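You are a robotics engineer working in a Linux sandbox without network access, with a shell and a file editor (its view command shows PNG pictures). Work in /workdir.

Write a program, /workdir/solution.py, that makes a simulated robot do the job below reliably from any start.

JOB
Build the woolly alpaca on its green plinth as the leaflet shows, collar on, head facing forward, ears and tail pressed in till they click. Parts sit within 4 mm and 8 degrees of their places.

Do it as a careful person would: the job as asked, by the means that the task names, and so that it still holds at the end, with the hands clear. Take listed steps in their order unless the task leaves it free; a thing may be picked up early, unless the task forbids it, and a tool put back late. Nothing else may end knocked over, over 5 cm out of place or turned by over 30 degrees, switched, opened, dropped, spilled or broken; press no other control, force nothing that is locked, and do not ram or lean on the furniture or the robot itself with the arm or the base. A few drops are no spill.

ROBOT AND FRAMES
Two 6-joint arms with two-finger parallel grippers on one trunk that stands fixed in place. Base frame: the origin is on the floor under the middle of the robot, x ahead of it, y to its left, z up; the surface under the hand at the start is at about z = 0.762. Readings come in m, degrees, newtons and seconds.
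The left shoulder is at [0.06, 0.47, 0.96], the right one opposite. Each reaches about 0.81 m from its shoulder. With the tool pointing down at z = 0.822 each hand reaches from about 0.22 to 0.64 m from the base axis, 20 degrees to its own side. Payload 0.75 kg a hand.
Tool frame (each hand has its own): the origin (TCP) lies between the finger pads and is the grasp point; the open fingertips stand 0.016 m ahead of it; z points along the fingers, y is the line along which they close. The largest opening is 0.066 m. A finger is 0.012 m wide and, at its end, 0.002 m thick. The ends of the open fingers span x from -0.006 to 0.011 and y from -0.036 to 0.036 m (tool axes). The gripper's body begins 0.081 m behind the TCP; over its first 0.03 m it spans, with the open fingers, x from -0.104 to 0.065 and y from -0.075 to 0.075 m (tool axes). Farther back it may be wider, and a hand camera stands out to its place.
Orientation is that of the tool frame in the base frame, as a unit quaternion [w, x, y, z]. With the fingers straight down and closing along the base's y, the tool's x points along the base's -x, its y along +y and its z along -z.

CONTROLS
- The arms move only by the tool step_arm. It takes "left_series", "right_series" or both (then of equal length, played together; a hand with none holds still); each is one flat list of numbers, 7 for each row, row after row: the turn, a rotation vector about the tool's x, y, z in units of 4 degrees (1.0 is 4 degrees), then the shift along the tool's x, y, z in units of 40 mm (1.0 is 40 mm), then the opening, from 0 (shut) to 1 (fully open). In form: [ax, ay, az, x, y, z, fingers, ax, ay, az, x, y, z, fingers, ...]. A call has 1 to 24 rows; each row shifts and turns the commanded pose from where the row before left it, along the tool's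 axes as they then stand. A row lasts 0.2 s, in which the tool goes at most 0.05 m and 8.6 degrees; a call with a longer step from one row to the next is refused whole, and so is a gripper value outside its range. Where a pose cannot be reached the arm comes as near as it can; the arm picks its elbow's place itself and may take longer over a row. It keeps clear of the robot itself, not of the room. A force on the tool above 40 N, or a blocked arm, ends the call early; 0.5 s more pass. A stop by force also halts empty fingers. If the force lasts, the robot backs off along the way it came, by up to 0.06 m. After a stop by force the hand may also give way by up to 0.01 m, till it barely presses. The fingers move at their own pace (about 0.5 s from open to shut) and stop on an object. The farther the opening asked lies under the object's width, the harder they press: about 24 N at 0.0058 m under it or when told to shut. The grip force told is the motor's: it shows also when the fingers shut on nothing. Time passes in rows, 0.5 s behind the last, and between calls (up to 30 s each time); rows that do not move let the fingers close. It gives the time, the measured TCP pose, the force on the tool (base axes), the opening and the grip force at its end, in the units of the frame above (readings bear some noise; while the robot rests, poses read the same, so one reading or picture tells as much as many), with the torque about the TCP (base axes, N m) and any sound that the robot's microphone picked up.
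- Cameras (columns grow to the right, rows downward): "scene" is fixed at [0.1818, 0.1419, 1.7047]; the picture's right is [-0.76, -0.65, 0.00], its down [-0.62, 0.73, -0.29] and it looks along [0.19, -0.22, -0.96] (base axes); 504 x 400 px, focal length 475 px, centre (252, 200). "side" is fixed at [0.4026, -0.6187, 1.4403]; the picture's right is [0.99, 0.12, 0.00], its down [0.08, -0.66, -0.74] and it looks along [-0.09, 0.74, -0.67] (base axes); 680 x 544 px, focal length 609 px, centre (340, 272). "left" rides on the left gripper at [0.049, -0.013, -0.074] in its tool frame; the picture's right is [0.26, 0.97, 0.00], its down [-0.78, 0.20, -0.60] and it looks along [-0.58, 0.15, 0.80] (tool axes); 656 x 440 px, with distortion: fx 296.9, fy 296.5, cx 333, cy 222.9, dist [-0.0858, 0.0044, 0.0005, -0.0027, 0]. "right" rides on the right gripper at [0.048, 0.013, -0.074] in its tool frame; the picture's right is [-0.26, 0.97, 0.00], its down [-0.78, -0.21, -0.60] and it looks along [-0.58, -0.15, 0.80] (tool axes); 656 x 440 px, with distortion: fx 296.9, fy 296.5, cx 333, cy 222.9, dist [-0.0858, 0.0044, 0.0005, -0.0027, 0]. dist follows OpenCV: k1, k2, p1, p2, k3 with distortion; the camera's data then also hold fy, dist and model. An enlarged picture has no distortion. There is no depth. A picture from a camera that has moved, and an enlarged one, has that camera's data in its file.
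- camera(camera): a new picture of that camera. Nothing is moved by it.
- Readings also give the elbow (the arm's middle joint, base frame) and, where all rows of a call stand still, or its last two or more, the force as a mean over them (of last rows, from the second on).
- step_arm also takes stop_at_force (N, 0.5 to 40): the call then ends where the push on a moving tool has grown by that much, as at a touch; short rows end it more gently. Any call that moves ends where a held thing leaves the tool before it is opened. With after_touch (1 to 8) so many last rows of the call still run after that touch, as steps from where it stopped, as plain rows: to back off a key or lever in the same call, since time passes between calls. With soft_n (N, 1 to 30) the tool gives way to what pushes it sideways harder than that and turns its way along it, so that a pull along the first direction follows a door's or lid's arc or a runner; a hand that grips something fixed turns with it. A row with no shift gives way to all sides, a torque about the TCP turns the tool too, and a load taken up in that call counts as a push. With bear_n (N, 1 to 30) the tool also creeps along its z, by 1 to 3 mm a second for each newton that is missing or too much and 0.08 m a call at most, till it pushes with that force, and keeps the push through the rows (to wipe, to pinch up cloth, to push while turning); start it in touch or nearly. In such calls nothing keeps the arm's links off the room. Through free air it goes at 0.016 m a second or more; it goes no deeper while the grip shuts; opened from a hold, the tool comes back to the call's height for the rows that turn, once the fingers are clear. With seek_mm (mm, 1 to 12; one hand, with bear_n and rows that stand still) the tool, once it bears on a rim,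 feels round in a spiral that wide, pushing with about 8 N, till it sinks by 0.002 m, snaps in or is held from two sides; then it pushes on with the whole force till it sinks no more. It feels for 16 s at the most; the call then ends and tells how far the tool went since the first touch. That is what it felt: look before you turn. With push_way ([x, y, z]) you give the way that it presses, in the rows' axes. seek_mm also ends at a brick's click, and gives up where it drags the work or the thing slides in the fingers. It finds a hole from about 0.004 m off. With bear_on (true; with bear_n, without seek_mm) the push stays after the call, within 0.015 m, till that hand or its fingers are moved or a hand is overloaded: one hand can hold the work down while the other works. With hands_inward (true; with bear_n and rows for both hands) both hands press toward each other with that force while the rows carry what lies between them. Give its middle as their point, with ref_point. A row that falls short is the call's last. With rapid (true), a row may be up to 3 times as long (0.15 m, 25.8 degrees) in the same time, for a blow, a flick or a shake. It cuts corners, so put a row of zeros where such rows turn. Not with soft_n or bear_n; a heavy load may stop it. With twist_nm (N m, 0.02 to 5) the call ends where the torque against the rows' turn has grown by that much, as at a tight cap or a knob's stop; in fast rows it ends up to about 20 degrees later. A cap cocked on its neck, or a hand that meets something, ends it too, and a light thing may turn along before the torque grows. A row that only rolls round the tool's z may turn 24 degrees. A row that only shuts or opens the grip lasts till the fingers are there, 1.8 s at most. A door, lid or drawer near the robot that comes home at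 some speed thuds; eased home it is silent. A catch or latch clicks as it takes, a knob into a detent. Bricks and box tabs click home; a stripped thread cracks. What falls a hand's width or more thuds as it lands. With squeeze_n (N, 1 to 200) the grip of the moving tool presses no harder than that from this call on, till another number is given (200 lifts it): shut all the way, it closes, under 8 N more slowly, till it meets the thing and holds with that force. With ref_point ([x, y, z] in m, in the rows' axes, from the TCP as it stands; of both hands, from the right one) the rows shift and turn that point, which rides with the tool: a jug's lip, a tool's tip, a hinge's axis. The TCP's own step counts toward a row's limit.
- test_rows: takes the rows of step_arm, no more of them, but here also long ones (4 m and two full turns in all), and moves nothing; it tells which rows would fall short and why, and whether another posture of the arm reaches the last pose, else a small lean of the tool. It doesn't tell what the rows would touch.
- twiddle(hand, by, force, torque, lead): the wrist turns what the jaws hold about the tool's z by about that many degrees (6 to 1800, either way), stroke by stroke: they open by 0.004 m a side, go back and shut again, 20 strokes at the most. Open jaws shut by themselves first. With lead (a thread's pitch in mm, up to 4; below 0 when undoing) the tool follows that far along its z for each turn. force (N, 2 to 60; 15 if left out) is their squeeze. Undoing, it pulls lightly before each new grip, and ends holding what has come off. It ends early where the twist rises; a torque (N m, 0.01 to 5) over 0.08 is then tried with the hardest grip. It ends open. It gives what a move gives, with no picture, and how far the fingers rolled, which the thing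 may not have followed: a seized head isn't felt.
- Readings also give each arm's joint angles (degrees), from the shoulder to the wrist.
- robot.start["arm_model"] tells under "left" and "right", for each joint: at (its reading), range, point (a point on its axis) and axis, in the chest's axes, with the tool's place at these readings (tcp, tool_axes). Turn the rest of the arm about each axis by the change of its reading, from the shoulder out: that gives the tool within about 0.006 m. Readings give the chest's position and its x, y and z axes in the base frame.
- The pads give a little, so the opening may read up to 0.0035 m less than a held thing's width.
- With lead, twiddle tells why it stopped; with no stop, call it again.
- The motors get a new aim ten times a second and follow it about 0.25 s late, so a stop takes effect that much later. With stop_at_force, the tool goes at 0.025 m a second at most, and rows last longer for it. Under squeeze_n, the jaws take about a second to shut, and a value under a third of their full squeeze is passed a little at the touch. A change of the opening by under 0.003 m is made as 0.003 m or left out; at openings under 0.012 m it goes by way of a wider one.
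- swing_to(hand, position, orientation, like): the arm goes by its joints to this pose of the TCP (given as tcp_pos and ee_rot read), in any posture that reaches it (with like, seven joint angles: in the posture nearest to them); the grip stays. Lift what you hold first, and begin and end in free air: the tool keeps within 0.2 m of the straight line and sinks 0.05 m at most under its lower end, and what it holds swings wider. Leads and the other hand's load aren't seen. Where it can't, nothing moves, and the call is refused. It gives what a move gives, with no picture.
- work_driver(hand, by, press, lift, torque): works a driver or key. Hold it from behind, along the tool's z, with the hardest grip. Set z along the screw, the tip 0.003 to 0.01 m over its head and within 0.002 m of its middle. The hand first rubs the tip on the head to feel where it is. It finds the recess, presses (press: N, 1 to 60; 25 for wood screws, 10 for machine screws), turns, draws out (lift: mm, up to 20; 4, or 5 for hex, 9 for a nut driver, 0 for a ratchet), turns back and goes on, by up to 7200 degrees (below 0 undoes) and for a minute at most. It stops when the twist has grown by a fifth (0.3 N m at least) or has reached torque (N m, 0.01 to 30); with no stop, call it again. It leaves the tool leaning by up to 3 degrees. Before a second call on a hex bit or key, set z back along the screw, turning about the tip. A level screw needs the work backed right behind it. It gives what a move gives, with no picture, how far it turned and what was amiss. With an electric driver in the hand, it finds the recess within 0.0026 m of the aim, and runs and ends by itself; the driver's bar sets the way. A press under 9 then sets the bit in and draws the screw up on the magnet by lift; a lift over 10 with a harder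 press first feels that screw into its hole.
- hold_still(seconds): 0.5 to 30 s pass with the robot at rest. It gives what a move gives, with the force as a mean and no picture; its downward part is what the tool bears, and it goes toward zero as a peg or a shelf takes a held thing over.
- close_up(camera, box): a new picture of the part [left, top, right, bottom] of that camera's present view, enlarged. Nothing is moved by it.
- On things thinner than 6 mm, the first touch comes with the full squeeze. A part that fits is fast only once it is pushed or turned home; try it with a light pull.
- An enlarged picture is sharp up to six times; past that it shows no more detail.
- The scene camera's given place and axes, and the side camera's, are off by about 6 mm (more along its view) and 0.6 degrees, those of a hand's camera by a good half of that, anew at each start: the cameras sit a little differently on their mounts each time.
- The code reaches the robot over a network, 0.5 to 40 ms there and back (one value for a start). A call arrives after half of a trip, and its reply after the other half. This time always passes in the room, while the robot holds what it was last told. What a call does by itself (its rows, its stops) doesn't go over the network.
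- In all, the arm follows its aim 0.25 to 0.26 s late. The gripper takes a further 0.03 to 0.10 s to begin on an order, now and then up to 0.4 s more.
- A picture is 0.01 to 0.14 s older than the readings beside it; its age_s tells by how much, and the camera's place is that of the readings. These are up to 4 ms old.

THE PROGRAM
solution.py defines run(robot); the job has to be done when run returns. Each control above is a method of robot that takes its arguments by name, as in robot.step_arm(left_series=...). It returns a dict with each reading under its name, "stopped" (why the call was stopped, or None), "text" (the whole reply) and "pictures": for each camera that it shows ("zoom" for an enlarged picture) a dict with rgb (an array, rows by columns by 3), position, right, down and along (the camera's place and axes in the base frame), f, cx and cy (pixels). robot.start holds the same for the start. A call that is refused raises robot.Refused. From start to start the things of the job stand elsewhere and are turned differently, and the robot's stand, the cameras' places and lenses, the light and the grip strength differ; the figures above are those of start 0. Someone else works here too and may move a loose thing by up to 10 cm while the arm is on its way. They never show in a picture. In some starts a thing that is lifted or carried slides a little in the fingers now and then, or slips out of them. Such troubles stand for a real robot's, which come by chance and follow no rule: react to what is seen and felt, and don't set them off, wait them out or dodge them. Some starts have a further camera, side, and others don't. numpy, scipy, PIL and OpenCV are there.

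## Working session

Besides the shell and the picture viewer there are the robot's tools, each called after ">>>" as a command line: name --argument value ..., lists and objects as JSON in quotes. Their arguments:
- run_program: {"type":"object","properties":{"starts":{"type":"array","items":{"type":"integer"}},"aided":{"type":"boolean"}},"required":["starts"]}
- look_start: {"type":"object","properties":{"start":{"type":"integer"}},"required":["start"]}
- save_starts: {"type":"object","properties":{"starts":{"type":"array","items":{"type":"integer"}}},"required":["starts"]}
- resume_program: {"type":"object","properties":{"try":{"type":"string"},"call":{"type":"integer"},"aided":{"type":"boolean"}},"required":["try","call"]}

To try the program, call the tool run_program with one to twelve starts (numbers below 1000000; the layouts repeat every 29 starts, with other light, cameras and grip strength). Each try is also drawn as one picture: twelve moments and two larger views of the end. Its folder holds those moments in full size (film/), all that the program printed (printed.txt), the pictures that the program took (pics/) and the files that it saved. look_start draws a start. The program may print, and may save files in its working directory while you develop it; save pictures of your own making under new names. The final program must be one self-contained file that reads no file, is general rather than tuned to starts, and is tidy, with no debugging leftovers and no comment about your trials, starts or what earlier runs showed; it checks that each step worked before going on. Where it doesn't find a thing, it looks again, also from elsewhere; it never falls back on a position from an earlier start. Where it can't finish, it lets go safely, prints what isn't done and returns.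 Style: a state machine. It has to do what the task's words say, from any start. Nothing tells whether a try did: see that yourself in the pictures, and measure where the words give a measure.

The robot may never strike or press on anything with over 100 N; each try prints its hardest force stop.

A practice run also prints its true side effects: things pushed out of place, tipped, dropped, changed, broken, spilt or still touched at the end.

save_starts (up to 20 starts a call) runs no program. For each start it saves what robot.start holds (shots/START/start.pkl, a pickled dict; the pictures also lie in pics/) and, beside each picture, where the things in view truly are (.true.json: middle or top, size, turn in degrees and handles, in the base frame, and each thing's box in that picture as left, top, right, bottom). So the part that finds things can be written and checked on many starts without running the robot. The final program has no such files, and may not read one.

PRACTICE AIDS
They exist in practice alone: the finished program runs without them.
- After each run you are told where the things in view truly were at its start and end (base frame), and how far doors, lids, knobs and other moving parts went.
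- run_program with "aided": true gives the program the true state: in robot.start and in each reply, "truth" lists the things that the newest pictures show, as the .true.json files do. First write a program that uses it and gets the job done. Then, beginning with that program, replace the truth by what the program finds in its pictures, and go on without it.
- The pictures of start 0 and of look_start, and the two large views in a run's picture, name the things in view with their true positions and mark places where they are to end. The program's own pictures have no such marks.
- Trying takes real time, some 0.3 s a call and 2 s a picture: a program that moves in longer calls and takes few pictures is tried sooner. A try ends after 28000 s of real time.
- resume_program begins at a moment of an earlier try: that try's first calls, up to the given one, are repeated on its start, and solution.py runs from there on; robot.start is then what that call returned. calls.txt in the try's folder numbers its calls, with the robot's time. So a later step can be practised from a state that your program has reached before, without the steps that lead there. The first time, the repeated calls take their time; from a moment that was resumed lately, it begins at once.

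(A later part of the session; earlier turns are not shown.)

```bash
cd /workdir && cat src/h_job.py
```

```text
# ----------------------------------------------------------------------------------------------
# The job
# ----------------------------------------------------------------------------------------------

PRESS_FORCES = (6, 11, 15, 18, 21, 24, 27, 30)
WRIGGLES = (0, 0, 1 / 3, -1 / 3, 2 / 3, -2 / 3, 1, -1)
EAR_SHOULDER = 19.8 * MM * UP
FINGER_EDGES = np.array([(-3.5, 0, 11.5), (9.5, 0, 11.5)]) * MM
MOST_MISSES, MOST_TRIES, MOST_SURVEYS, MOST_STATES = 6, 14, 30, 900


class State(Enum):
    SURVEY = auto()
    FORESEE = auto()
    EXAMINE = auto()
    CHOOSE = auto()
    REACH = auto()
    SHOVE = auto()
    TAKE = auto()
    CARRY = auto()
    ALIGN = auto()
    INSERT = auto()
    PRESS = auto()
    RELEASE = auto()
    CHECK = auto()
    RECOVER = auto()
    INSPECT = auto()
    GIVE_UP = auto()
    DONE = auto()


def offset_from(seat, part):
    """How far the part's leading point is from its place in the seat, and by what angle the part is askew."""
    entry = np.array(HANDLING[part.name].entry) * MM
    local = inverse(seat_pose(seat)) @ part.world
    askew = norm(rot_log(local[:3, :3])) if HANDLING[part.name].turns == 1 else angle_between(local[:3, 2], UP)
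    return apply(local, entry) - entry, askew


class Job:
    """Builds the alpaca: each state is a method that gives the next one."""

    def __init__(self, robot):
        self.place = Workplace(robot)
        self.seated, self.tries, self.surveys, self.inspections = {}, Counter(), 0, 0
        self.part = self.grasp = self.setting = self.eye = None
        self.misses, self.leeway, self.within_reach = 0, 0.0, {}

    @property
    def arm(self):
        return self.grasp.arm

    @property
    def holding(self):
        return self.grasp is not None and self.arm.held is not None

    def run(self):
        actions = {State.SURVEY: self.survey, State.FORESEE: self.foresee, State.EXAMINE: self.examine,
                   State.CHOOSE: self.choose, State.REACH: self.reach, State.SHOVE: self.shove, State.TAKE: self.take,
                   State.CARRY: self.carry, State.ALIGN: self.align, State.INSERT: self.insert, State.PRESS: self.press,
                   State.RELEASE: self.release, State.CHECK: self.check, State.RECOVER: self.recover,
                   State.INSPECT: self.inspect, State.GIVE_UP: self.give_up}
        state, count = State.SURVEY, 0
        while state is not State.DONE:
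            count += 1
            if count > MOST_STATES:
                state = State.GIVE_UP
            try:
                state = actions[state]()
            except (Halted, self.place.robot.Refused, np.linalg.LinAlgError):
                state = State.DONE if state is State.GIVE_UP else State.RECOVER

    # What is to be done

    def open_steps(self):
        """The steps that are not done: the kind of part, and its free seats."""
        steps = []
        for name, base, holes in STEPS:
            taken = [seat.local[:3, 3] for seat in self.seated.values() if seat.name == name]
            free = [hole for hole in holes if all(norm(np.array(hole) * MM - place) > MM for place in taken)]
            if free:
                steps.append((name, seats_on(name, self.place.named(base)[0], free)))
        return steps

    def loose(self, name):
        return [t for t in self.place.named(name) if t not in self.seated]

    def planner(self, part, leeway=0.0):
        return Planner(part, self.place.things, self.place.arms, self.leeway + leeway)

    def stages(self, seat):
        """Supposes a part in the seat. Gives for each later part how awkward its seat is, that seat, and the things
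        that stand by then."""
        things = [t for t in self.place.things if t.name not in HANDLING or t in self.seated]
        built = {seat.name: Frame(seat.name, seat.local, seat.base, SHAPES[seat.name])}
        things.append(built[seat.name])
        for name, seats in self.open_steps():
            seats = [s._replace(base=built.get(s.base.name, s.base)) for s in seats
                     if name != "leg" and (name != seat.name or norm((s.local - seat.local)[:3, 3]) > MM)]
            while seats:
                planner = Planner(Frame(name, shape=SHAPES[name]), things, self.place.arms)
                costs = [min((option[0] for option in planner.suitable([s])), default=10) for s in seats]
                hardest = seats.pop(int(np.argmax(costs)))
                yield max(costs), hardest, list(things)
                built[name] = Frame(name, hardest.local, hardest.base, SHAPES[name])
                things.append(built[name])

    def ranked(self, name, seats):
        """The seats, those first that leave the most room for what comes later."""
        if name == "leg":
            source = np.mean([middle(t) for t in self.loose(name)], axis=0)
            shoulder = min((arm.origin for arm in self.place.arms), key=lambda origin: norm(origin - source))
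            return sorted(seats, key=lambda seat: -norm(seat_pose(seat)[:3, 3] - shoulder))
        return sorted(seats, key=lambda seat: sum(stage[0] for stage in self.stages(seat)) if len(seats) > 1 else 0)

    def uncertain(self, step):
        """The parts for later steps that are not known to stay within reach while the alpaca grows."""
        return [t for t in self.place.things if t.name in HANDLING and t.name not in ("leg", "body", step)
                and t.parent is None and self.tries[t, "foreseen"] < 6
                and norm(middle(t) - self.within_reach.get((t, step), 0)) > 0.008]

    def neighbours(self, part, within):
        """The loose parts near the part, nearest first."""
        points = apply(part.world, part.shape.cloud(4))
        gaps = {t: Solids([t]).distances(points, within).min() for t in self.place.things
                if t.name in HANDLING and t is not part and t.parent is None}
        return sorted((t for t, gap in gaps.items() if gap < within), key=gaps.get)

    def burden(self, part):
        """The loose parts that lie on the part."""
        return [t for t in self.neighbours(part, 3 * MM)
                if t.name in SMALL and raised(t) > 3 * MM and middle(t)[2] > middle(part)[2] + 3 * MM]

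    def options(self, name, seats):
        """Ways to get on with a step, the best first: cost, grasp, setting and part."""
        parts = [t for t in self.loose(name) if t not in self.place.lost]
        begun = [t for t in parts if t.parent is seats[0].base]
        if begun:
            parts, seats = begun[:1], [min(seats, key=lambda seat: norm((seat.local - begun[0].local)[:3, 3])
                                           + 0.01 * offset_from(seat, begun[0])[1])]
        free = [t for t in parts if not self.burden(t)]
        for seat in self.ranked(name, seats):
            for limit in (7.0, 14.0):
                yield min(((*self.planner(t).direct([seat], limit), t) for t in free),
                          key=lambda option: option[0], default=(0, None))
                for part in free if self.tries[name, "moved"] < 2 * len(parts) + 3 and limit < 10 else ():
                    yield *self.planner(part).detour([seat], self.place.free_spots(part)), part
        for part in parts:
            for thing in self.burden(part) + self.neighbours(part, 0.035):
                yield *self.planner(thing).detour([], self.place.free_spots(thing)), thing
        for part in parts:
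            if part.parent is None and self.tries[part, "examined"]:
                yield *Shover(part, self.place.things, self.place.arms, self.leeway).shove(), part

    # Looking at the work, and handling it

    def look_at_part(self, radius):
        """Looks at the part from the hand that is to take it; tells whether it is there."""
        part = self.part
        return self.place.shows_part(self.place.snap(self.arm, ball(apply(part.world, hub(part)), radius)), part)

    def miss_part(self):
        """Notes that the part is not where it was thought to be; gives the next state."""
        if self.part.parent is None:
            self.place.mirages.append((self.part.name, apply(self.part.world, hub(self.part))))
            self.place.lose(self.part)
        return State.SURVEY

    def upset(self):
        """Whether the pictures have shown that something was moved."""
        self.tries["upset"] += self.place.upset
        return self.place.upset and self.tries["upset"] < MOST_TRIES

    def look_at_work(self, seat=None):
        """Looks at the part, and at the mouth of a seat, from its hand and from the watching one."""
        place, handling = self.place, HANDLING[self.part.name]
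        points, targets = [ball(p, 0.012) for p in apply(self.part.world, self.part.shape.cloud(20))], [self.part]
        if seat is not None and seat.base is not TABLE:
            points.append(ball(apply(seat_pose(seat), (handling.entry + handling.mouth * UP) * MM), 0.03))
            targets.insert(0, seat.base.chain()[-1])
        if self.holding:
            place.belief.loosen(self.part, 0.04 * jolt(self.part))
        shots = [place.snap(self.arm, np.vstack(points))]
        if self.eye is not None and seat is not None:
            shots.append(place.snap(self.eye, np.vstack(points), 6))
        return place.study(shots, targets)

    def seat_is_there(self, scores):
        base = self.setting.seat.base
        seen = [scores[t] for t in self.place.family(base.chain()[-1]) if t in scores and t is not self.part]
        return base is TABLE or (bool(seen) and scores.get(base, max(seen)) > FOUND)

    def hold(self):
        """The present hold, as the pictures have shown it."""
        return self.grasp.hold._replace(pose=inverse(self.part.local))

    def aim(self, height):
        """The tool's goal, and its leading point, for the part that high above its seat."""
        seat = self.setting.seat
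        goal = shifted(seat_pose(seat, self.setting.turn), height * UP) @ inverse(self.part.local)
        entry = self.grasp.hold.grip if seat.base is TABLE else np.array(HANDLING[self.part.name].entry) * MM
        return goal, apply(self.part.local, entry)

    def height(self):
        return -self.arm.miss(*self.aim(0.0))[2]

    def mouth(self):
        return 0.0 if self.setting.seat.base is TABLE else HANDLING[self.part.name].mouth * MM

    def slipped_out(self):
        return self.arm.width < 0.35 * self.grasp.hold.width * MM

    def approach(self):
        """Brings the hand over its grasp."""
        place, arm = self.place, self.arm
        self.eye, arm.opening = None, self.grasp.opening
        if clearance(arm, self.grasp.angles, arm.opening, Solids(place.other(arm).limbs), tips=False) < 0.02:
            place.park(place.other(arm))
        place.travel(arm, self.grasp.hover)
        place.belief.loosen(self.part, 0.05 * jolt(self.part))

    def descend(self, goal):
        """Lowers the fingertips the last bit of the way, lightly; tells whether they got there."""
        self.arm.settle(shifted(goal, 0.006 * UP), FINGERTIP, 1.2 * MM, 0.008, 4)
        self.arm.settle(goal, FINGERTIP, 1.1 * MM, 0.004, 3, push=0)
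        miss = self.arm.miss(goal, FINGERTIP)
        return norm(miss[:2]) < 2.7 * MM and miss[2] > -4.5 * MM

    def take_by_tip(self):
        """Takes a standing ear by its tapering tip, where the fingers cannot slide down it."""
        arm, standing, tool = self.arm, self.part.world, self.arm.tool.world
        shift = apply(standing, EAR_SHOULDER) - min(apply(tool, FINGER_EDGES), key=lambda point: point[2])
        for drop in 0.0, 3 * MM, shift[2]:
            arm.grip(self.setting.opening)
            goal = shifted(tool, shift - drop * UP)
            arm.rise(arm.miss(goal, FINGERTIP)[2] - 2 * MM, 0.008)
            arm.settle(goal, FINGERTIP, 0.8 * MM, tries=5, push=0)
            arm.grip(0)
            if arm.width > 4 * MM:
                break
            arm.rise(0.006, 0.006)
        self.part.local = inverse(arm.tool.world) @ standing

    def put_back(self):
        """Lets the part go where it was taken from."""
        arm = self.arm
        self.place.travel(arm, self.grasp.hover)
        arm.line(arm.pose_at(self.grasp.angles)[:3, 3] + 3 * MM * UP - arm.tool.world[:3, 3], 0.012)
        arm.grip(self.grasp.opening)
        arm.held = None
        self.place.lose(self.part)
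        arm.line(0.04 * UP, 0.015)

    # The states

    def survey(self):
        """Finds out where everything is: from overhead, and from the hands for what that doesn't show."""
        place = self.place
        self.surveys, self.eye = self.surveys + 1, None
        if self.surveys > MOST_SURVEYS:
            return State.GIVE_UP
        if self.holding:
            place.travel(self.arm, self.grasp.hover)
        for arm in sorted(place.arms, key=lambda a: -a.tool.world[2, 3]) * 2:
            place.park(arm)
        place.take_stock(place.survey_shot())
        for arm in place.arms:
            if arm not in place.calibrated and place.named("plinth")[0] not in place.lost:
                place.calibrate(arm)
        wanted = [t for t in place.lost if t.parent is None and (t.name != "parts rack" or self.surveys == 1)
                  and self.tries[t, "sought"] < 3]
        if wanted:
            self.tries.update((t, "sought") for t in wanted)
            place.sweep(wanted)
        self.seated, place.upset = {t: seat for t, seat in self.seated.items() if t.parent is seat.base}, False
        if len(place.calibrated) < len(place.arms):
            return State.SURVEY
        return State.CARRY if self.holding else State.CHOOSE

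    def foresee(self):
        """Moves a loose part now, if the grown alpaca would make it hard to take when its turn comes."""
        steps = self.open_steps()
        seat = self.ranked(*next(step for step in steps if step[0] != "leg"))[0]
        stages = {stage[1].name: stage[1:] for stage in self.stages(seat)}
        for part in self.uncertain(steps[0][0]):
            seat, things = stages.get(part.name, (None, []))
            later = Planner(part, things, self.place.arms, -2 * MM)
            cost = 0 if seat is None or self.burden(part) else later.easiest(7)
            if cost > 2 and (cost >= 7 or cost > self.planner(part, -2 * MM).easiest(7) + 2):
                self.part = part
                self.tries[part, "foreseen"] += 1
                if not self.tries[part, "examined"]:
                    return State.EXAMINE
                _, grasp, setting = self.planner(part).detour([seat], self.place.free_spots(part), later)
                if grasp:
                    self.grasp, self.setting = grasp, setting
                    return State.REACH
            self.within_reach[part, steps[0][0]] = middle(part)
        return State.CHOOSE

    def examine(self):
        """Looks closely at a part that seems hard to take; it may not lie as it was seen from afar."""
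        self.tries[self.part, "examined"] += 1
        return State.CHOOSE if self.place.confirm(self.part) else self.miss_part()

    def choose(self):
        """Picks the next part, and the way to bring it to its seat or to a better place on the table."""
        steps = self.open_steps()
        if not steps:
            return State.INSPECT
        name, seats = steps[0]
        self.leeway = np.clip(0.5 * (self.tries[name, len(seats)] - 2), 0, 2) * MM
        if self.upset():
            return State.SURVEY
        if seats[0].base not in self.place.lost and self.uncertain(name):
            return State.FORESEE
        self.tries[name, len(seats)] += 1
        if self.tries[name, len(seats)] > MOST_TRIES:
            return State.GIVE_UP
        if seats[0].base not in self.place.lost:
            for option in self.options(name, seats):
                if option[1] is not None:
                    _, self.grasp, self.setting, self.part = option
                    if self.tries[self.part, "failed"] > 2 * self.tries[self.part, "examined"] + 1:
                        return State.EXAMINE
                    if self.setting.seat.name == "shove":
                        return State.SHOVE
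                    self.tries[name, "moved"] += self.setting.seat.base is TABLE
                    return State.REACH
        parts = [t for t in self.loose(name) if t not in self.place.lost]
        if not parts or self.tries[name, len(seats)] % 2 == 0:
            return State.SURVEY
        self.part = min(parts, key=lambda part: self.tries[part, "examined"])
        return State.EXAMINE

    def reach(self):
        """Brings the open hand over the part, and down around it."""
        arm, part, hold = self.arm, self.part, self.grasp.hold
        self.approach()
        if not self.look_at_part(0.06):
            return self.miss_part()
        if self.upset():
            return State.SURVEY
        for above in (0.012, 0.0):
            goal = part.world @ hold.pose
            angles = arm.posture_near(goal, arm.angles)
            if angles is None or self.planner(part, 0.9 * MM).try_grasp(arm, hold, angles)[1] is None:
                arm.line(0.025 * UP)
                return State.CHOOSE
            if above and not (arm.settle(shifted(goal, above * UP), FINGERTIP, 1.5 * MM)
                              and self.look_at_part(0.04)):
                return State.RECOVER
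        return State.TAKE if self.descend(goal) else State.RECOVER

    def shove(self):
        """Sets the shut fingertips down behind the part, pushes it over the table, and goes back the same way."""
        arm, part = self.arm, self.part
        start, spot = part.world @ self.grasp.hold.pose, middle(part)
        shift = self.setting.seat.local[:3, 3] - part.world[:3, 3]
        arm.grip(0)
        self.approach()
        if self.look_at_part(0.06) is False or norm(middle(part) - spot) > 6 * MM or self.upset():
            return State.SURVEY
        start = shifted(start, (middle(part) - spot) * (1, 1, 0))
        if not (arm.settle(shifted(start, 0.012 * UP), FINGERTIP, 1.5 * MM) and self.descend(start)):
            return State.RECOVER
        path = np.linspace(np.zeros(3), shift + 4 * MM * unit(shift), 3 + int(norm(shift) / 0.008))
        part.local = shifted(part.local, shift)
        self.place.lose(part)
        for step in [*path[1:], *path[-2::-2], path[0]]:
            arm.nudge(shifted(start, step), FINGERTIP, 0)
        arm.rise(0.012, 0.006)
        arm.line(max(arm.pose_at(self.grasp.hover)[2, 3] - arm.tool.world[2, 3], 0.02) * UP)
        return State.SURVEY

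    def take(self):
        """Shuts the fingers, checks that they hold the part, and lifts it clear."""
        place, arm, part, hold = self.place, self.arm, self.part, self.grasp.hold
        arm.grip(0)
        if self.slipped_out() or not -5 * MM < arm.width - hold.width * MM < 3.5 * MM:
            arm.grip(self.grasp.opening)
            place.belief.loosen(part, jolt(part))
            return State.RECOVER
        carrier, arm.held, arm.clicked, self.misses = part.parent, part, False, 0
        part.hang_on(arm.tool)
        part.local = shifted(part.local, (0, -apply(part.local, hold.grip)[1], 0))
        place.belief.restart(part, 0.2 * jolt(part))
        if carrier is not None:
            place.belief.loosen(carrier.chain()[-1], 0.15 * jolt(carrier.chain()[-1]))
        if carrier is self.setting.seat.base and self.height() < self.mouth() - 4 * MM:
            return State.INSERT
        arm.rise(0.006 if carrier is None else 0.018, 0.005)
        arm.line(max(arm.pose_at(self.grasp.hover)[2, 3] - arm.tool.world[2, 3], 0.02) * UP)
        self.look_at_work()
        return State.RECOVER if self.slipped_out() else State.CARRY

    def carry(self):
        """Takes the part over its seat, with the other hand posted to watch."""
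        place, arm, seat = self.place, self.arm, self.setting.seat
        planner = self.planner(self.part)
        seats = [seat] if seat.base not in place.lost and self.misses <= MOST_MISSES else []
        self.setting = (planner.setting(arm, self.hold(), seats)[1]
                        or planner.put_down(arm, self.hold(), place.free_spots(self.part, 12)))
        if self.setting is None:
            self.put_back()
            return State.SURVEY
        seat, eye, handling = self.setting.seat, place.other(arm), HANDLING[self.part.name]
        mouth = apply(seat_pose(seat), (handling.entry + (handling.mouth + 8) * UP) * MM)
        pegs = [apply(leg.world, (0, 0, 0.068)) for leg in place.named("leg")]
        points = np.array(pegs) if seat.name == "body" else ball(mouth, 0.005)
        postures = [self.setting.angles, self.setting.hover]
        self.eye = eye if seat.base is not TABLE and place.watch(eye, arm, postures, points) else None
        if self.eye is None:
            place.park(eye)
        place.travel(arm, self.setting.hover)
        return State.ALIGN

    def align(self):
        """Lines the part up just above the mouth of its seat, by what the two cameras show."""
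        arm, seat = self.arm, self.setting.seat
        for above in (0.007, 0.003) if seat.base is not TABLE else (0.004,):
            scores = self.look_at_work(seat)
            if self.slipped_out():
                return State.RECOVER
            if not self.seat_is_there(scores) or self.upset():
                arm.line(0.03 * UP)
                return State.SURVEY
            angles = arm.posture_near(self.aim(0.0)[0], arm.angles)
            if angles is None or norm(arm.miss(*self.aim(0.0))[3:]) > 6 * DEG and self.misses < 4:
                self.misses += 1
                arm.line(0.015 * UP)
                return State.CARRY
            arm.settle(*self.aim(self.mouth() + above), max(0.2 * above, 0.6 * MM))
        return State.INSERT

    def insert(self):
        """Lowers the part in short, light moves, and wriggles it where it sticks. Where it stays on the rim, it is
        lifted and lined up anew; one that stands firm in the mouth is let go, to settle by itself."""
        arm, mouth, stalls, turn = self.arm, self.mouth(), 0, self.setting.turn
        for _ in range(50):
            height = self.height()
            wriggle = HANDLING[self.part.name].wriggle * DEG * (2.5 * MM < height < mouth - 1.2 * MM)
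            if height < 0.7 * MM or stalls >= (len(WRIGGLES) if wriggle else 3):
                break
            stride = 0.0022 if height > mouth - 5 * MM else 0.004 if height < 0.02 else 0.008
            turn = turn if stalls else self.setting.turn
            self.setting = self.setting._replace(turn=turn + WRIGGLES[stalls] * wriggle)
            arm.nudge(*self.aim(max(height - stride, -MM)), push=min(0.01 + 0.8 * stalls, 3))
            stalls = stalls + 1 if height - self.height() < 0.25 * min(stride, height) else 0
        self.setting = self.setting._replace(turn=turn if stalls else self.setting.turn)
        if self.slipped_out():
            return State.RECOVER
        firm = self.part.name in ("neck", "body", "head") and self.misses >= 2
        if mouth and self.height() > mouth - (1.2 * MM if firm else 4 * MM):
            self.misses += 1
            arm.settle(*self.aim(max(mouth, self.height()) + 4 * MM), 1.5 * MM, tries=2, push=0)
            return State.ALIGN if self.misses <= MOST_MISSES else State.CARRY
        return State.PRESS if self.part.name in SMALL and mouth else State.RELEASE

    def press(self):
        """Presses an ear or the tail straight down, harder and harder, till it clicks."""
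        arm = self.arm
        if self.part.name == "ear":
            self.take_by_tip()
        for force in PRESS_FORCES:
            if arm.clicked or self.height() < -9 * MM:
                break
            arm.nudge(*self.aim(self.height() - MM), push=force)
        arm.nudge(*self.aim(self.height()), push=0)
        return State.RELEASE

    def release(self):
        """Opens the fingers and draws them straight up, or back from under a part that stands on an edge."""
        place, arm, part, seat = self.place, self.arm, self.part, self.setting.seat
        arm.grip(self.setting.opening)
        part.hang_on(None if seat.base is TABLE else seat.base)
        arm.held = None
        if seat.name == "edge":
            arm.line(-0.045 * arm.tool.world[:3, 2], 0.008)
            arm.line(0.03 * UP)
            part.local = toppled(part)
            place.belief.restart(part, jolt(part))
            return State.SURVEY
        if seat.base is TABLE:
            part.local = seat_pose(seat, self.setting.turn)
        else:
            part.local = seat.local
            if arm.clicked and part.name in SMALL:
                self.seated[part] = seat
            place.belief.loosen(seat.base.chain()[-1], 0.06 * jolt(seat.base.chain()[-1]))
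        place.belief.restart(part, (0.01 if arm.clicked else 0.3) * jolt(part))
        arm.rise(0.014, 0.007)
        arm.line(max(arm.pose_at(self.setting.hover)[2, 3] - arm.tool.world[2, 3] + 0.01, 0.025) * UP)
        return State.CHECK

    def check(self):
        """Looks whether the part sits where it should; an ear or the tail has to have clicked, too."""
        part, seat = self.part, self.setting.seat
        if self.look_at_work(seat).get(part, 0) < FOUND and not self.place.confirm(part):
            self.place.lose(part)
            return State.SURVEY
        if seat.base is not TABLE and part not in self.seated:
            offset, askew = offset_from(seat, part)
            self.tries[part, "set"] += 1
            if norm(offset) < 2.5 * MM and askew < 6 * DEG and (part.name not in SMALL or self.tries[part, "set"] > 3):
                self.seated[part] = seat
        return State.CHOOSE

    def recover(self):
        """After a stop, a slip or a miss: gets the hand clear, and finds out how things stand."""
        self.tries["recover"] += 1
        if self.grasp is None or self.tries["recover"] > 4 * MOST_TRIES:
            return State.SURVEY if self.grasp is None else State.GIVE_UP
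        arm = self.arm
        arm.failures.append(self.setting.angles if self.holding and self.setting else self.grasp.angles)
        self.tries[self.part, "failed"] += 1
        if self.holding:
            arm.grip(0)
        if self.holding and self.slipped_out():
            arm.held, arm.opening = None, self.grasp.opening
            self.place.lose(self.part)
        if arm.tool.world[2, 3] < TABLE_Z + 0.3:
            arm.rise(0.012, 0.006)
            arm.line(0.04 * UP)
        return State.SURVEY

    def inspect(self):
        """Looks the finished alpaca over from both sides, and parks the arms."""
        place, centre, scores = self.place, middle(self.place.named("body")[0]) + 0.02 * UP, {}
        self.inspections += 1
        views = [(swing, elevation, 0, 0.28) for elevation in (30, 45) for swing in (0, 20, -20)]
        for arm in place.arms:
            if place.view(arm, centre, views):
                place.belief.loosen(arm.tool, spread(1.5, 0.6))
                for part, score in place.study([place.snap(arm, ball(centre, 0.14))], place.named("plinth")).items():
                    scores[part] = max(score, scores.get(part, 0))
        gone = [part for part in self.seated if scores.get(part, 0) < FOUND + 0.1 and not place.confirm(part)]
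        off = [part for part, seat in self.seated.items()
               if norm(offset_from(seat, part)[0]) > 3.5 * MM or offset_from(seat, part)[1] > 7 * DEG]
        if (gone or off) and self.inspections < 3:
            for part in gone:
                place.lose(part)
            for part in off:
                del self.seated[part]
            return State.SURVEY
        for arm in place.arms * 2:
            place.park(arm)
        if gone or off:
            print("Not done: these parts may not sit right:", ", ".join(part.name for part in gone + off))
        return State.DONE

    def give_up(self):
        """Puts down what is held, parks the arms and tells what is missing."""
        print("Not done:", ", ".join(name for name, _ in self.open_steps()) or "the last inspection")
        if self.holding:
            self.put_back()
        for arm in self.place.arms * 2:
            self.place.park(arm)
        return State.DONE


def run(robot):
    Job(robot).run()
```

```bash
cd /workdir && cat src/f_search.py src/c_parts.py
```

```text
# ----------------------------------------------------------------------------------------------
# Searching pictures for things
# ----------------------------------------------------------------------------------------------

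AREA = np.array([(0.17, -0.34), (0.72, 0.38)])
CELL = 0.15
SMALL, ROUND = ("ear", "tail"), ("ear", "tail", "leg", "collar")
FLAT = ("plinth", "leg rack", "parts rack", "collar")


def without_spin(thing, covariance):
    """The covariance, less the turn of a round part about its own axis, which no picture shows."""
    axis = np.concatenate([np.zeros(3), thing.local[:3, 2]]) * (thing.name in ROUND)
    keep = np.eye(6) - np.outer(axis, axis)
    return keep @ covariance @ keep


def raised(part):
    """How much higher an ear or the tail lies than it would on the bare table."""
    return apply(part.world, hub(part))[2] - TABLE_Z - HANDLING[part.name].width / 2 * MM


def lies_flat(part):
    """Whether an ear or the tail lies on the bare table as it usually does."""
    return raised(part) < 1.5 * MM and abs(angle_between(part.world[:3, 2], UP) / DEG - RESTS[part.name][0][1]) < 6


def rest_doubt(thing, shift):
    """The uncertainty of a thing that has been seen at rest, to about shift millimetres."""
    pivot = thing.local[:3, :3] @ hub(thing)
    if thing.name in SMALL and lies_flat(thing):
        return spread((shift, shift, 0.25), (1, 1, 9), pivot)
    if thing.name in SMALL:
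        return without_spin(thing, spread((shift, shift, 0.4 if raised(thing) < 1.5 * MM else 2), 9, pivot))
    if thing.local[2, 2] > 0.99:
        return spread((shift, shift, 0.15), (0.1, 0.1, 4 + 0.45 * shift * (thing.name == "neck")), pivot)
    roll = np.concatenate([np.zeros(3), thing.local[:3, 2]]) * 25 * DEG * (thing.name == "neck")
    return spread((shift, shift, 0.8), (1.5, 1.5, 5), pivot) + np.outer(roll, roll)


def bulk_of(thing):
    """Points well inside the thing's largest pieces."""
    largest = max(piece.radius for piece in thing.shape.pieces)
    return apply(thing.world, [piece.centre + 0.7 * (corner - piece.centre) for piece in thing.shape.pieces
                               if piece.radius > 0.9 * largest for corner in piece.facets[::4, 0]])


def is_plausible(part, solids):
    """Whether a part lies in the work area and not inside the solids; an ear lies flat unless they prop it up."""
    spot = apply(part.world, hub(part))[:2]
    propped = solids.distances(apply(part.world, part.shape.cloud(4)), 5 * MM).min() < 4 * MM
    return ((AREA[0] < spot).all() and (spot < AREA[1] - (0.04, 0)).all()
            and solids.distances(bulk_of(part), MM).min() > -2.5 * MM
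            and (part.name != "ear" or propped or lies_flat(part)))


def lift_clear(thing, solids, eye):
    """Draws a part toward the eye till its bulk lies on the solids, not in them; gives that twist."""
    bulk = bulk_of(thing)
    rises = np.outer(np.arange(0, 0.04, 0.002), unit(eye - bulk.mean(0)))
    rise = rises[np.argmax([solids.distances(bulk + rise, MM).min() > 0 for rise in rises])]
    thing.local = shifted(thing.local, rise)
    return np.concatenate([rise, np.zeros(3)])


def silhouette(shot, things, margin):
    """At half size, where the things are in the shot, with a margin of pixels."""
    mask = np.zeros(shot.tint_maps.shape[1:], np.uint8)
    for thing in things:
        for piece in thing.shape.pieces:
            pixels, depth = shot.project(apply(thing.world, piece.facets.reshape(-1, 3)))
            if (depth > 0.01).all():
                cv2.fillConvexPoly(mask, cv2.convexHull(np.clip(pixels / 2, -9999, 9999).astype(np.int32)), 1)
    return cv2.dilate(mask, np.ones((2 * margin + 1,) * 2)) > 0


def outline_in(shot, thing, solids, *sampling):
    """The direction bins and the pixels of the thing's edges in the shot."""
    T, samples = thing.world, edge_samples(shot, thing, solids, *sampling)
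    pixels, _, normals = shot.normals(apply(T, samples.points), samples.tangents @ T[:3, :3].T)
    return direction_bins(normals), pixels


class Search:
    """Slides the outline of a thing, with all that it carries, over what other things leave free of a shot."""

    def __init__(self, shot, family, others):
        self.shot, self.family, self.thing = shot, family, family[0]
        flat = [t for t in others if t.name in FLAT and self.thing.name in HANDLING]
        free = ~(silhouette(shot, [t for t in others if t not in flat], 1)
                 | silhouette(shot, [t for t in others if t.name not in SHAPES and t.parent is None], 9))
        self.edges, self.tints = shot.edge_maps * free, shot.tint_maps * free
        for thing in flat:
            for k, (x, y) in zip(*outline_in(shot, thing, Solids(others), 3, 900, 8)):
                self.edges[[k - 1, k, k - 7], int(y / 2) - 2:int(y / 2) + 3, int(x / 2) - 2:int(x / 2) + 3] = 0
        self.half = int(CELL * shot.focal / 4) + 2
        self.radius = np.linalg.norm(self.thing.shape.corners - hub(self.thing), axis=1).max()

    def merits(self, half, solids, most, margin):
        """How well edges and tints suit the thing for each shift by up to half (at half size)."""
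        span = (-half, -half), (half, half)
        outlines = [outline_in(self.shot, thing, solids, 5, most if thing is self.thing else most // 6, margin)
                    for thing in self.family]
        merit = slide(self.edges, *(np.concatenate(v) for v in zip(*outlines)), *span)
        points = np.vstack([apply(t.world, t.shape.swatches) for t in self.family])
        seen = self.shot.shows(points, margin) & ~solids.hide(points, self.shot.camera.world[:3, 3])
        if not seen.any():
            return merit, np.ones_like(merit)
        tints = np.concatenate([t.shape.tints for t in self.family])[seen]
        return merit, np.clip(2.5 * slide(self.tints, tints, self.shot.project(points[seen])[0], *span) - 0.4, 0.03, 1)

    def spots(self):
        """Places on the table, one for each cell of the shot that has edges and tints to offer. A hand's camera
        is trusted only with what is near it."""
        step, camera = 4 * self.half - 8, self.shot.camera
        for x in np.arange(step / 2, self.shot.size[0] + step / 2, step):
            for y in np.arange(step / 2, self.shot.size[1] + step / 2, step):
                spot = self.shot.on_level((x, y), TABLE_Z)[0]
                distance = norm(spot - camera.world[:3, 3])
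                reach = self.half + int(0.3 * self.radius * self.shot.focal / distance)
                rows, columns = (slice(max(int(v / 2) - reach, 0), int(v / 2) + reach) for v in (y, x))
                if ((spot[:2] > AREA[0] - 0.07).all() and (spot[:2] < AREA[1] + 0.07).all()
                        and (camera.parent is None or distance < 0.36)
                        and np.count_nonzero(self.edges[:, rows, columns] > 90) > 25
                        and all(np.count_nonzero(self.tints[k, rows, columns]) > 25
                                for k in set(self.thing.shape.tints))):
                    yield spot

    def best_shift(self, guess):
        """The merit and the pose of the best place near the guess."""
        self.thing.local, shot = guess, self.shot
        edges, tints = self.merits(self.half, Solids(self.family), 60, -math.inf)
        _, merit, _, where = cv2.minMaxLoc(edges * tints)
        centre = apply(guess, hub(self.thing))
        moved = shot.on_level(shot.project(centre)[0] + 2 * (np.array(where) - self.half), centre[2])[0]
        return merit, shifted(guess, moved - centre)

    def guesses(self, rests, count):
        """The most promising poses that differ from each other, and whether each is an unusual rest."""
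        found = []
        for spot in self.spots():
            for k, (roll, pitch, period) in enumerate(rests):
                low, high = (-40, 40) if self.thing.name == "leaflet" else (0, period)
                for yaw in np.arange(low * DEG, high * DEG, 7 * MM / self.radius):
                    merit, T = self.best_shift(resting(self.thing, roll, pitch, yaw, spot))
                    found.append((merit * (0.9 if k else 1), T, k > 0))
        corners, kept = self.thing.shape.cloud(20), []
        for _, T, unusual in sorted(found, key=lambda option: -option[0]):
            if len(kept) < count and all(np.abs(apply(T - K, corners)).max() > 7 * MM for K, _ in kept):
                kept.append((T, unusual))
        return kept


def find_clutter(shot, known):
    """Blocks over what the shot doesn't show, and over large pale patches that no known thing accounts for."""
    level, table = TABLE_Z + 0.045, np.zeros(shot.tint_maps.shape[1:], np.uint8)
    corners = [(x, y, level) for x, y in ((0.19, -0.3), (0.8, -0.3), (0.8, 0.6), (0.19, 0.6))]
    cv2.fillConvexPoly(table, (shot.project(corners)[0] / 2).astype(np.int32), 1)
    pale = table * (shot.tint_maps[WHITE] > 0) * ~silhouette(shot, known, 12)
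    pale = cv2.morphologyEx(pale, cv2.MORPH_OPEN, np.ones((9, 9)))
    beside_wood = cv2.blur(shot.tint_maps[WOOD], (25, 25)) > 40
    patches = [("clutter", 2 * cv2.approxPolyDP(cv2.convexHull(contour), 3, True))
               for contour in cv2.findContours(pale, cv2.RETR_EXTERNAL, cv2.CHAIN_APPROX_NONE)[0]
               if beside_wood[contour[:, 0, 1], contour[:, 0, 0]].mean() > 0.15]
    for span in ((-0.3, 0.01), (0.99, 1.3)):
        strip = np.array([(span[0], -0.3), (span[1], -0.3), (span[1], 1.3), (span[0], 1.3)])
        patches += [("unseen", strip * shot.size), ("unseen", strip[:, ::-1] * shot.size)]
    blocks = []
    for name, patch in patches:
        rim = shot.on_level(patch, level)
        if len(rim) > 2 and cv2.contourArea(np.float32(rim[:, :2])) > 0.002:
            blocks.append(Frame(name, shape=Shape()))
            blocks[-1].shape.pieces.append(convex_piece(np.vstack([rim + 0.012 * UP, rim - 0.045 * UP])))
    return blocks


# ----------------------------------------------------------------------------------------------
# The kit. Each part's origin lies on the face that it sits on, z up, x toward the alpaca's nose.
# ----------------------------------------------------------------------------------------------

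LEG_HOLES = [(x, y, 22.0) for x in (40.0, -40.0) for y in (13.0, -13.0)]
RACK_HOLES = [(x, y, 24.0) for x in (24.0, -24.0) for y in (27.0, -27.0)]
EAR_HOLES = [(-5.0, y, 32.0) for y in (9.5, -9.5)]
NECK_HOLE, TAIL_HOLE = (40.0, 0.0, 44.0), (-46.0, 0.0, 44.0)
LEG_LENGTH, NECK_LENGTH = 55.0, 56.0

# The leaflet's steps: the part, what it goes onto, and where.
STEPS = [("leg", "plinth", LEG_HOLES), ("body", "plinth", [(0, 0, 22 + LEG_LENGTH)]), ("tail", "body", [TAIL_HOLE]),
         ("neck", "body", [NECK_HOLE]), ("collar", "body", [NECK_HOLE]), ("head", "neck", [(0, 0, NECK_LENGTH)]),
         ("ear", "head", EAR_HOLES)]
Seat = namedtuple("Seat", "name base local")


def seats_on(name, base, holes):
    """The seats for a kind of part. The body fits its legs either way round."""
    return [Seat(name, base, pose(rot_z(turn), np.array(hole) * MM))
            for hole in holes for turn in ((0, math.pi) if name == "body" else (0,))]


def slab(half_x, half_y, radius, height):
    return Shape().solid([(z, half_x - 0.25, half_y - 0.25, radius) for z in (0.25, height - 0.25)], creases=(1,))


def plinth_shape():
    shape = slab(75, 42, 13.8, 22)
    for place in LEG_HOLES:
        shape.hole(*place, 4.1, 0.9)
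    return shape.paint(GREEN, [(x, y, 22) for x in (-64, 0, 64) for y in (-32, 0, 32)])


def parts_rack_shape():
    shape = slab(45, 50, 4.2, 24)
    for place, half in zip(RACK_HOLES, (3.3, 2.9, 6.4, 2.9)):
        shape.hole(*place, half, 1.1, square=half > 6)
    return shape


def leg_shape():
    return (Shape().solid([(-15, 2.4), (-13, 4), (0, 4)], unseen=(2,))
            .solid([(0, 7.25), (11, 7.25)], creases=(1,))
            .solid([(11, 6.85), (LEG_LENGTH, 6.85)], creases=(1,), unseen=(0,))
            .solid([(LEG_LENGTH, 4), (63.5, 4), (65.5, 2.4)], unseen=(0,))
            .paint(WOOD, circle(6.9, 25, 4) + circle(6.9, 45, 4)))


def body_shape():
    shape, band = Shape(), pose(rot_y(math.pi / 2), (0, 0, 22))
    for x, y, _ in LEG_HOLES:
        shape.hole(x, y, 0, 4.1, 0.9, below=True)
    return (shape.solid([(z, 59.8, 21.7, 11) for z in (0.3, 43.8)], creases=(1,), unseen=(0,), tolerance=0.2)
            .solid([(z, 62, 23.9, 12.5) for z in (1.5, 40.5)], cue=HUE_EDGE, tolerance=0.7)
            .solid([(x, 24.2, 25.2, 4) for x in (-27.5, 17.5)], band, cue=HUE_EDGE, tolerance=0.7)
            .hole(*NECK_HOLE, 6.15, 0.9, square=True).hole(*TAIL_HOLE, 3.05, 0.9)
            .paint(WHITE, [(x, y, z) for x in (-20, 10) for y, z in ((0, 46.5), (25.5, 22), (-25.5, 22), (0, -2.5))])
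            .paint(WOOD, [(x, y, z) for x in (-36, 26) for y in (-12, 12) for z in (0, 44)]))


def neck_shape():
    return (Shape().solid([(z, 5.8, 5.8, 0) for z in (-14, 0)], unseen=(1,), tolerance=0.15)
            .solid([(0, 11), (NECK_LENGTH, 11)], creases=(1,))
            .solid([(3, 12.05), (54, 12.05)], cue=HUE_EDGE, tolerance=0.5)
            .solid([(z, 5.8, 5.8, 0) for z in (NECK_LENGTH, 68)], creases=(1,), tolerance=0.15)
            .paint(WHITE, circle(12.2, 28)).paint(WOOD, [(0, 0, 68.2), (0, 0, -14.2)]))


def head_shape():
    skull = [(z, 18 - d, 17 - d, 6.8 - d) for z, d in ((0, 0.6), (1.5, 0), (30.3, 0), (31.7, 0.5))]
    muzzle = [(z, 10.5 - d, 10 - d, 5.2 - d) for z, d in ((0, 2.5), (1, 1), (3.5, 0), (16, 0), (18.5, 1), (19.5, 2.5))]
    shape = Shape().solid(skull, creases=(3,), tolerance=0.3).solid(muzzle, pose(p=(26.5, 0, 0)), tolerance=0.4)
    for place in EAR_HOLES:
        shape.hole(*place, 2.55, 0.8)
    shape.hole(0, 0, 0, 6.15, 0.9, square=True, below=True)
    return shape.paint(WHITE, circle(6, 32, 2) + circle(12, 32, 2) + circle(12, 0, 4) + circle(18, 22, 4)[1:])


def ear_shape():
    return (Shape().solid([(-10, 1.7), (-9.2, 2.45), (0, 2.45)], unseen=(2,))
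            .solid([(0, 4.5), (6, 5.95), (12, 6.2), (18, 5.5), (24, 4), (30, 1)], creases=(0,))
            .paint(WOOD, circle(6, 6, 5) + circle(5.6, 18, 5)))


def tail_shape():
    pompom = [(15.4 - 12.3 * math.cos(a), 12.3 * math.sin(a)) for a in np.linspace(0.15, math.pi - 0.15, 10)]
    return (Shape().solid([(-12, 2.2), (-11.2, 2.95), (0, 2.95)], unseen=(2,))
            .solid([(0, 5.2), (5, 5.2)], creases=(0,), unseen=(1,))
            .solid(pompom, cue=HUE_EDGE, tolerance=0.9)
            .paint(WHITE, circle(12.4, 15.4) + circle(8.8, 24.2, 5) + circle(8.8, 6.6, 5)))


def collar_shape():
    shape = Shape().solid([(0, 17.2), (1.3, 18.4), (9.7, 18.4), (11, 17.2)], cue=HUE_EDGE, tolerance=0.3)
    rim = ring_points([(10.6, 12.8)], 8, None)[0]
    top = np.broadcast_to(UP, rim.shape)
    shape.add_edges(rim, np.roll(rim, -1, axis=0), top, top, True, ANY_EDGE, 0.4)
    shape.pieces = []
    for k in range(6):
        shape.block([(z, 2.2, 8, 0) for z in (0.5, 10.5)], pose(rot_z(k * math.pi / 3)) @ pose(p=(14.2, 0, 0)))
    return shape.paint(RED, circle(15, 11))


def leaflet_shape():
    """The leaning sheet; its origin is the middle of its front foot, x away from the reader."""
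    shape = Shape()
    for low in np.arange(-210, 210, 105):
        shape.boxes((0, 0, 193, low, low + 105), (265, 149, 155, low, low + 105))
    rim = np.array([(34, 210, 60), (0, 210, 0), (0, -210, 0), (34, -210, 60)]) * MM
    face = np.broadcast_to(unit((-265, 0, 150)), (3, 3))
    shape.add_edges(rim[:-1], rim[1:], face, face, True, ANY_EDGE, 0.8)
    along = np.linspace(-200, 200, 9)
    return shape.paint(WHITE, [(4, y, 8) for y in along]).paint(WOOD, [(-9, y, 0) for y in along])


SHAPES = {"plinth": plinth_shape(), "leg rack": slab(45, 50, 4.2, 24), "parts rack": parts_rack_shape(),
          "leg": leg_shape(), "body": body_shape(), "neck": neck_shape(), "head": head_shape(),
          "ear": ear_shape(), "tail": tail_shape(), "collar": collar_shape(), "leaflet": leaflet_shape()}


def hub(thing):
    """The point, in its own frame, that a thing is best told by and turned about."""
    return np.array(HANDLING[thing.name].grip) * MM if thing.name in HANDLING else np.zeros(3)


def middle(thing):
    return apply(thing.world, (thing.shape.corners.min(0) + thing.shape.corners.max(0)) / 2)


def resting(thing, roll, pitch, yaw, spot):
    """The thing's pose when it rests on the table with its hub over the spot."""
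    R = rot_z(yaw) @ rot_y(pitch * DEG) @ rot_x(roll * DEG)
    return pose(R, (*(spot[:2] - (R @ hub(thing))[:2]), TABLE_Z - (thing.shape.corners @ R[2]).min()))


# How each thing can rest on the table, the usual way first: rolled about x and pitched about y by these degrees,
# and alike again after a turn of so many.
RESTS = {
    "leaflet": [(0, 0, 360)], "plinth": [(0, 0, 180)], "parts rack": [(0, 0, 360)], "leg rack": [(0, 0, 180)],
    "body": [(0, 0, 360), (90, 0, 360), (-90, 0, 360), (180, 0, 360)],
    "head": [(0, 0, 360), (90, 0, 360), (-90, 0, 360), (180, 0, 360), (0, -90, 360)],
    "collar": [(0, 0, 1)], "neck": [(0, 0, 90), (0, 90, 360)], "leg": [(0, 90, 360)],
    "tail": [(0, 69, 360), (0, 105, 360), (0, 20, 360)], "ear": [(0, 90, 360), (0, 70, 360), (0, 110, 360)],
}

# How each part is handled (millimetres and degrees).
#   grip, width: where the fingers take it, and how wide it is there; spins: from how many sides they can;
#   depth: how far the fingertips reach past the grip; tilt: the best angle of the fingers to its axis;
#   turns: in how many ways it fits its seat; travel: how far it slides into its seat;
#   mouth: how far above its seat it has to be lined up; entry: the point that leads;
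#   wriggle: how far it may be turned to and fro where it sticks.
Handling = namedtuple("Handling", "grip width spins depth tilt turns travel mouth entry wriggle")
HANDLING = {
    "leg": Handling((0, 0, 40), 13.7, 24, 11, 45, 24, 15, 15, (0, 0, -15), 5),
    "body": Handling((0, 0, 31), 50.5, 2, 10, 15, 1, 10.5, 10.5, (0, 0, 0), 1),
    "tail": Handling((0, 0, 15), 24.6, 24, 9, 55, 24, 12, 12, (0, 0, -12), 4),
    "neck": Handling((0, 0, 36), 24.1, 24, 11, 45, 4, 14, 14, (0, 0, -14), 9),
    "collar": Handling((0, 0, 8), 38.0, 24, 8, 25, 24, 68, 60, (0, 0, 0), 6),
    "head": Handling((2, 0, 19), 34.0, 2, 9, 25, 1, 12, 12, (0, 0, 0), 7),
    "ear": Handling((0, 0, 13), 12.4, 24, 6, 65, 24, 10, 10, (0, 0, -10), 4),
}

# Further ways to pinch a part, good enough to move it: the middle, the width and the line of closing.
# A round part that lies is taken with its x pointing up.
OTHER_PINCHES = {
    "ear": [((0, 0, z), width, rot_z(a * DEG) @ (0, 1, 0))
            for z, width in ((11, 12.4), (4, 12.0), (21, 11.0), (-6, 4.9)) for a in (0, 14, -14, 26, -26)]
    + [((0, y, 10), 40.0, rot_x(a * DEG) @ UP)
       for y, a in ((0, 0), (3, 0), (-3, 0), (2, 9), (2, -9), (-2, 9), (-2, -9))],
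    "tail": [((0, 0, 15), 24.6, rot_z(a * DEG) @ rot_y(b * DEG) @ UP)
             for a in range(0, 360, 20) for b in (38, 48, 60, 75)] + [((0, 0, 15), 24.6, (0, 1, 0))],
    "leg": [((0, 0, 28), 13.7, (0, 1, 0))],
    "neck": [((0, 0, 28), 24.1, (0, 1, 0))],
    "head": [((9.5, 0, 11), 55.0, (1, 0, 0)), ((0, 0, 3), 34.0, (0, 1, 0))]
    + [((0, y, 16), 32.0, UP) for y in (13, -13)],
    "body": [((-5, 0, 7), 50.5, (0, 1, 0))] + [((-5, y, 22), 48.5, UP) for y in (18, -18)],
}
```

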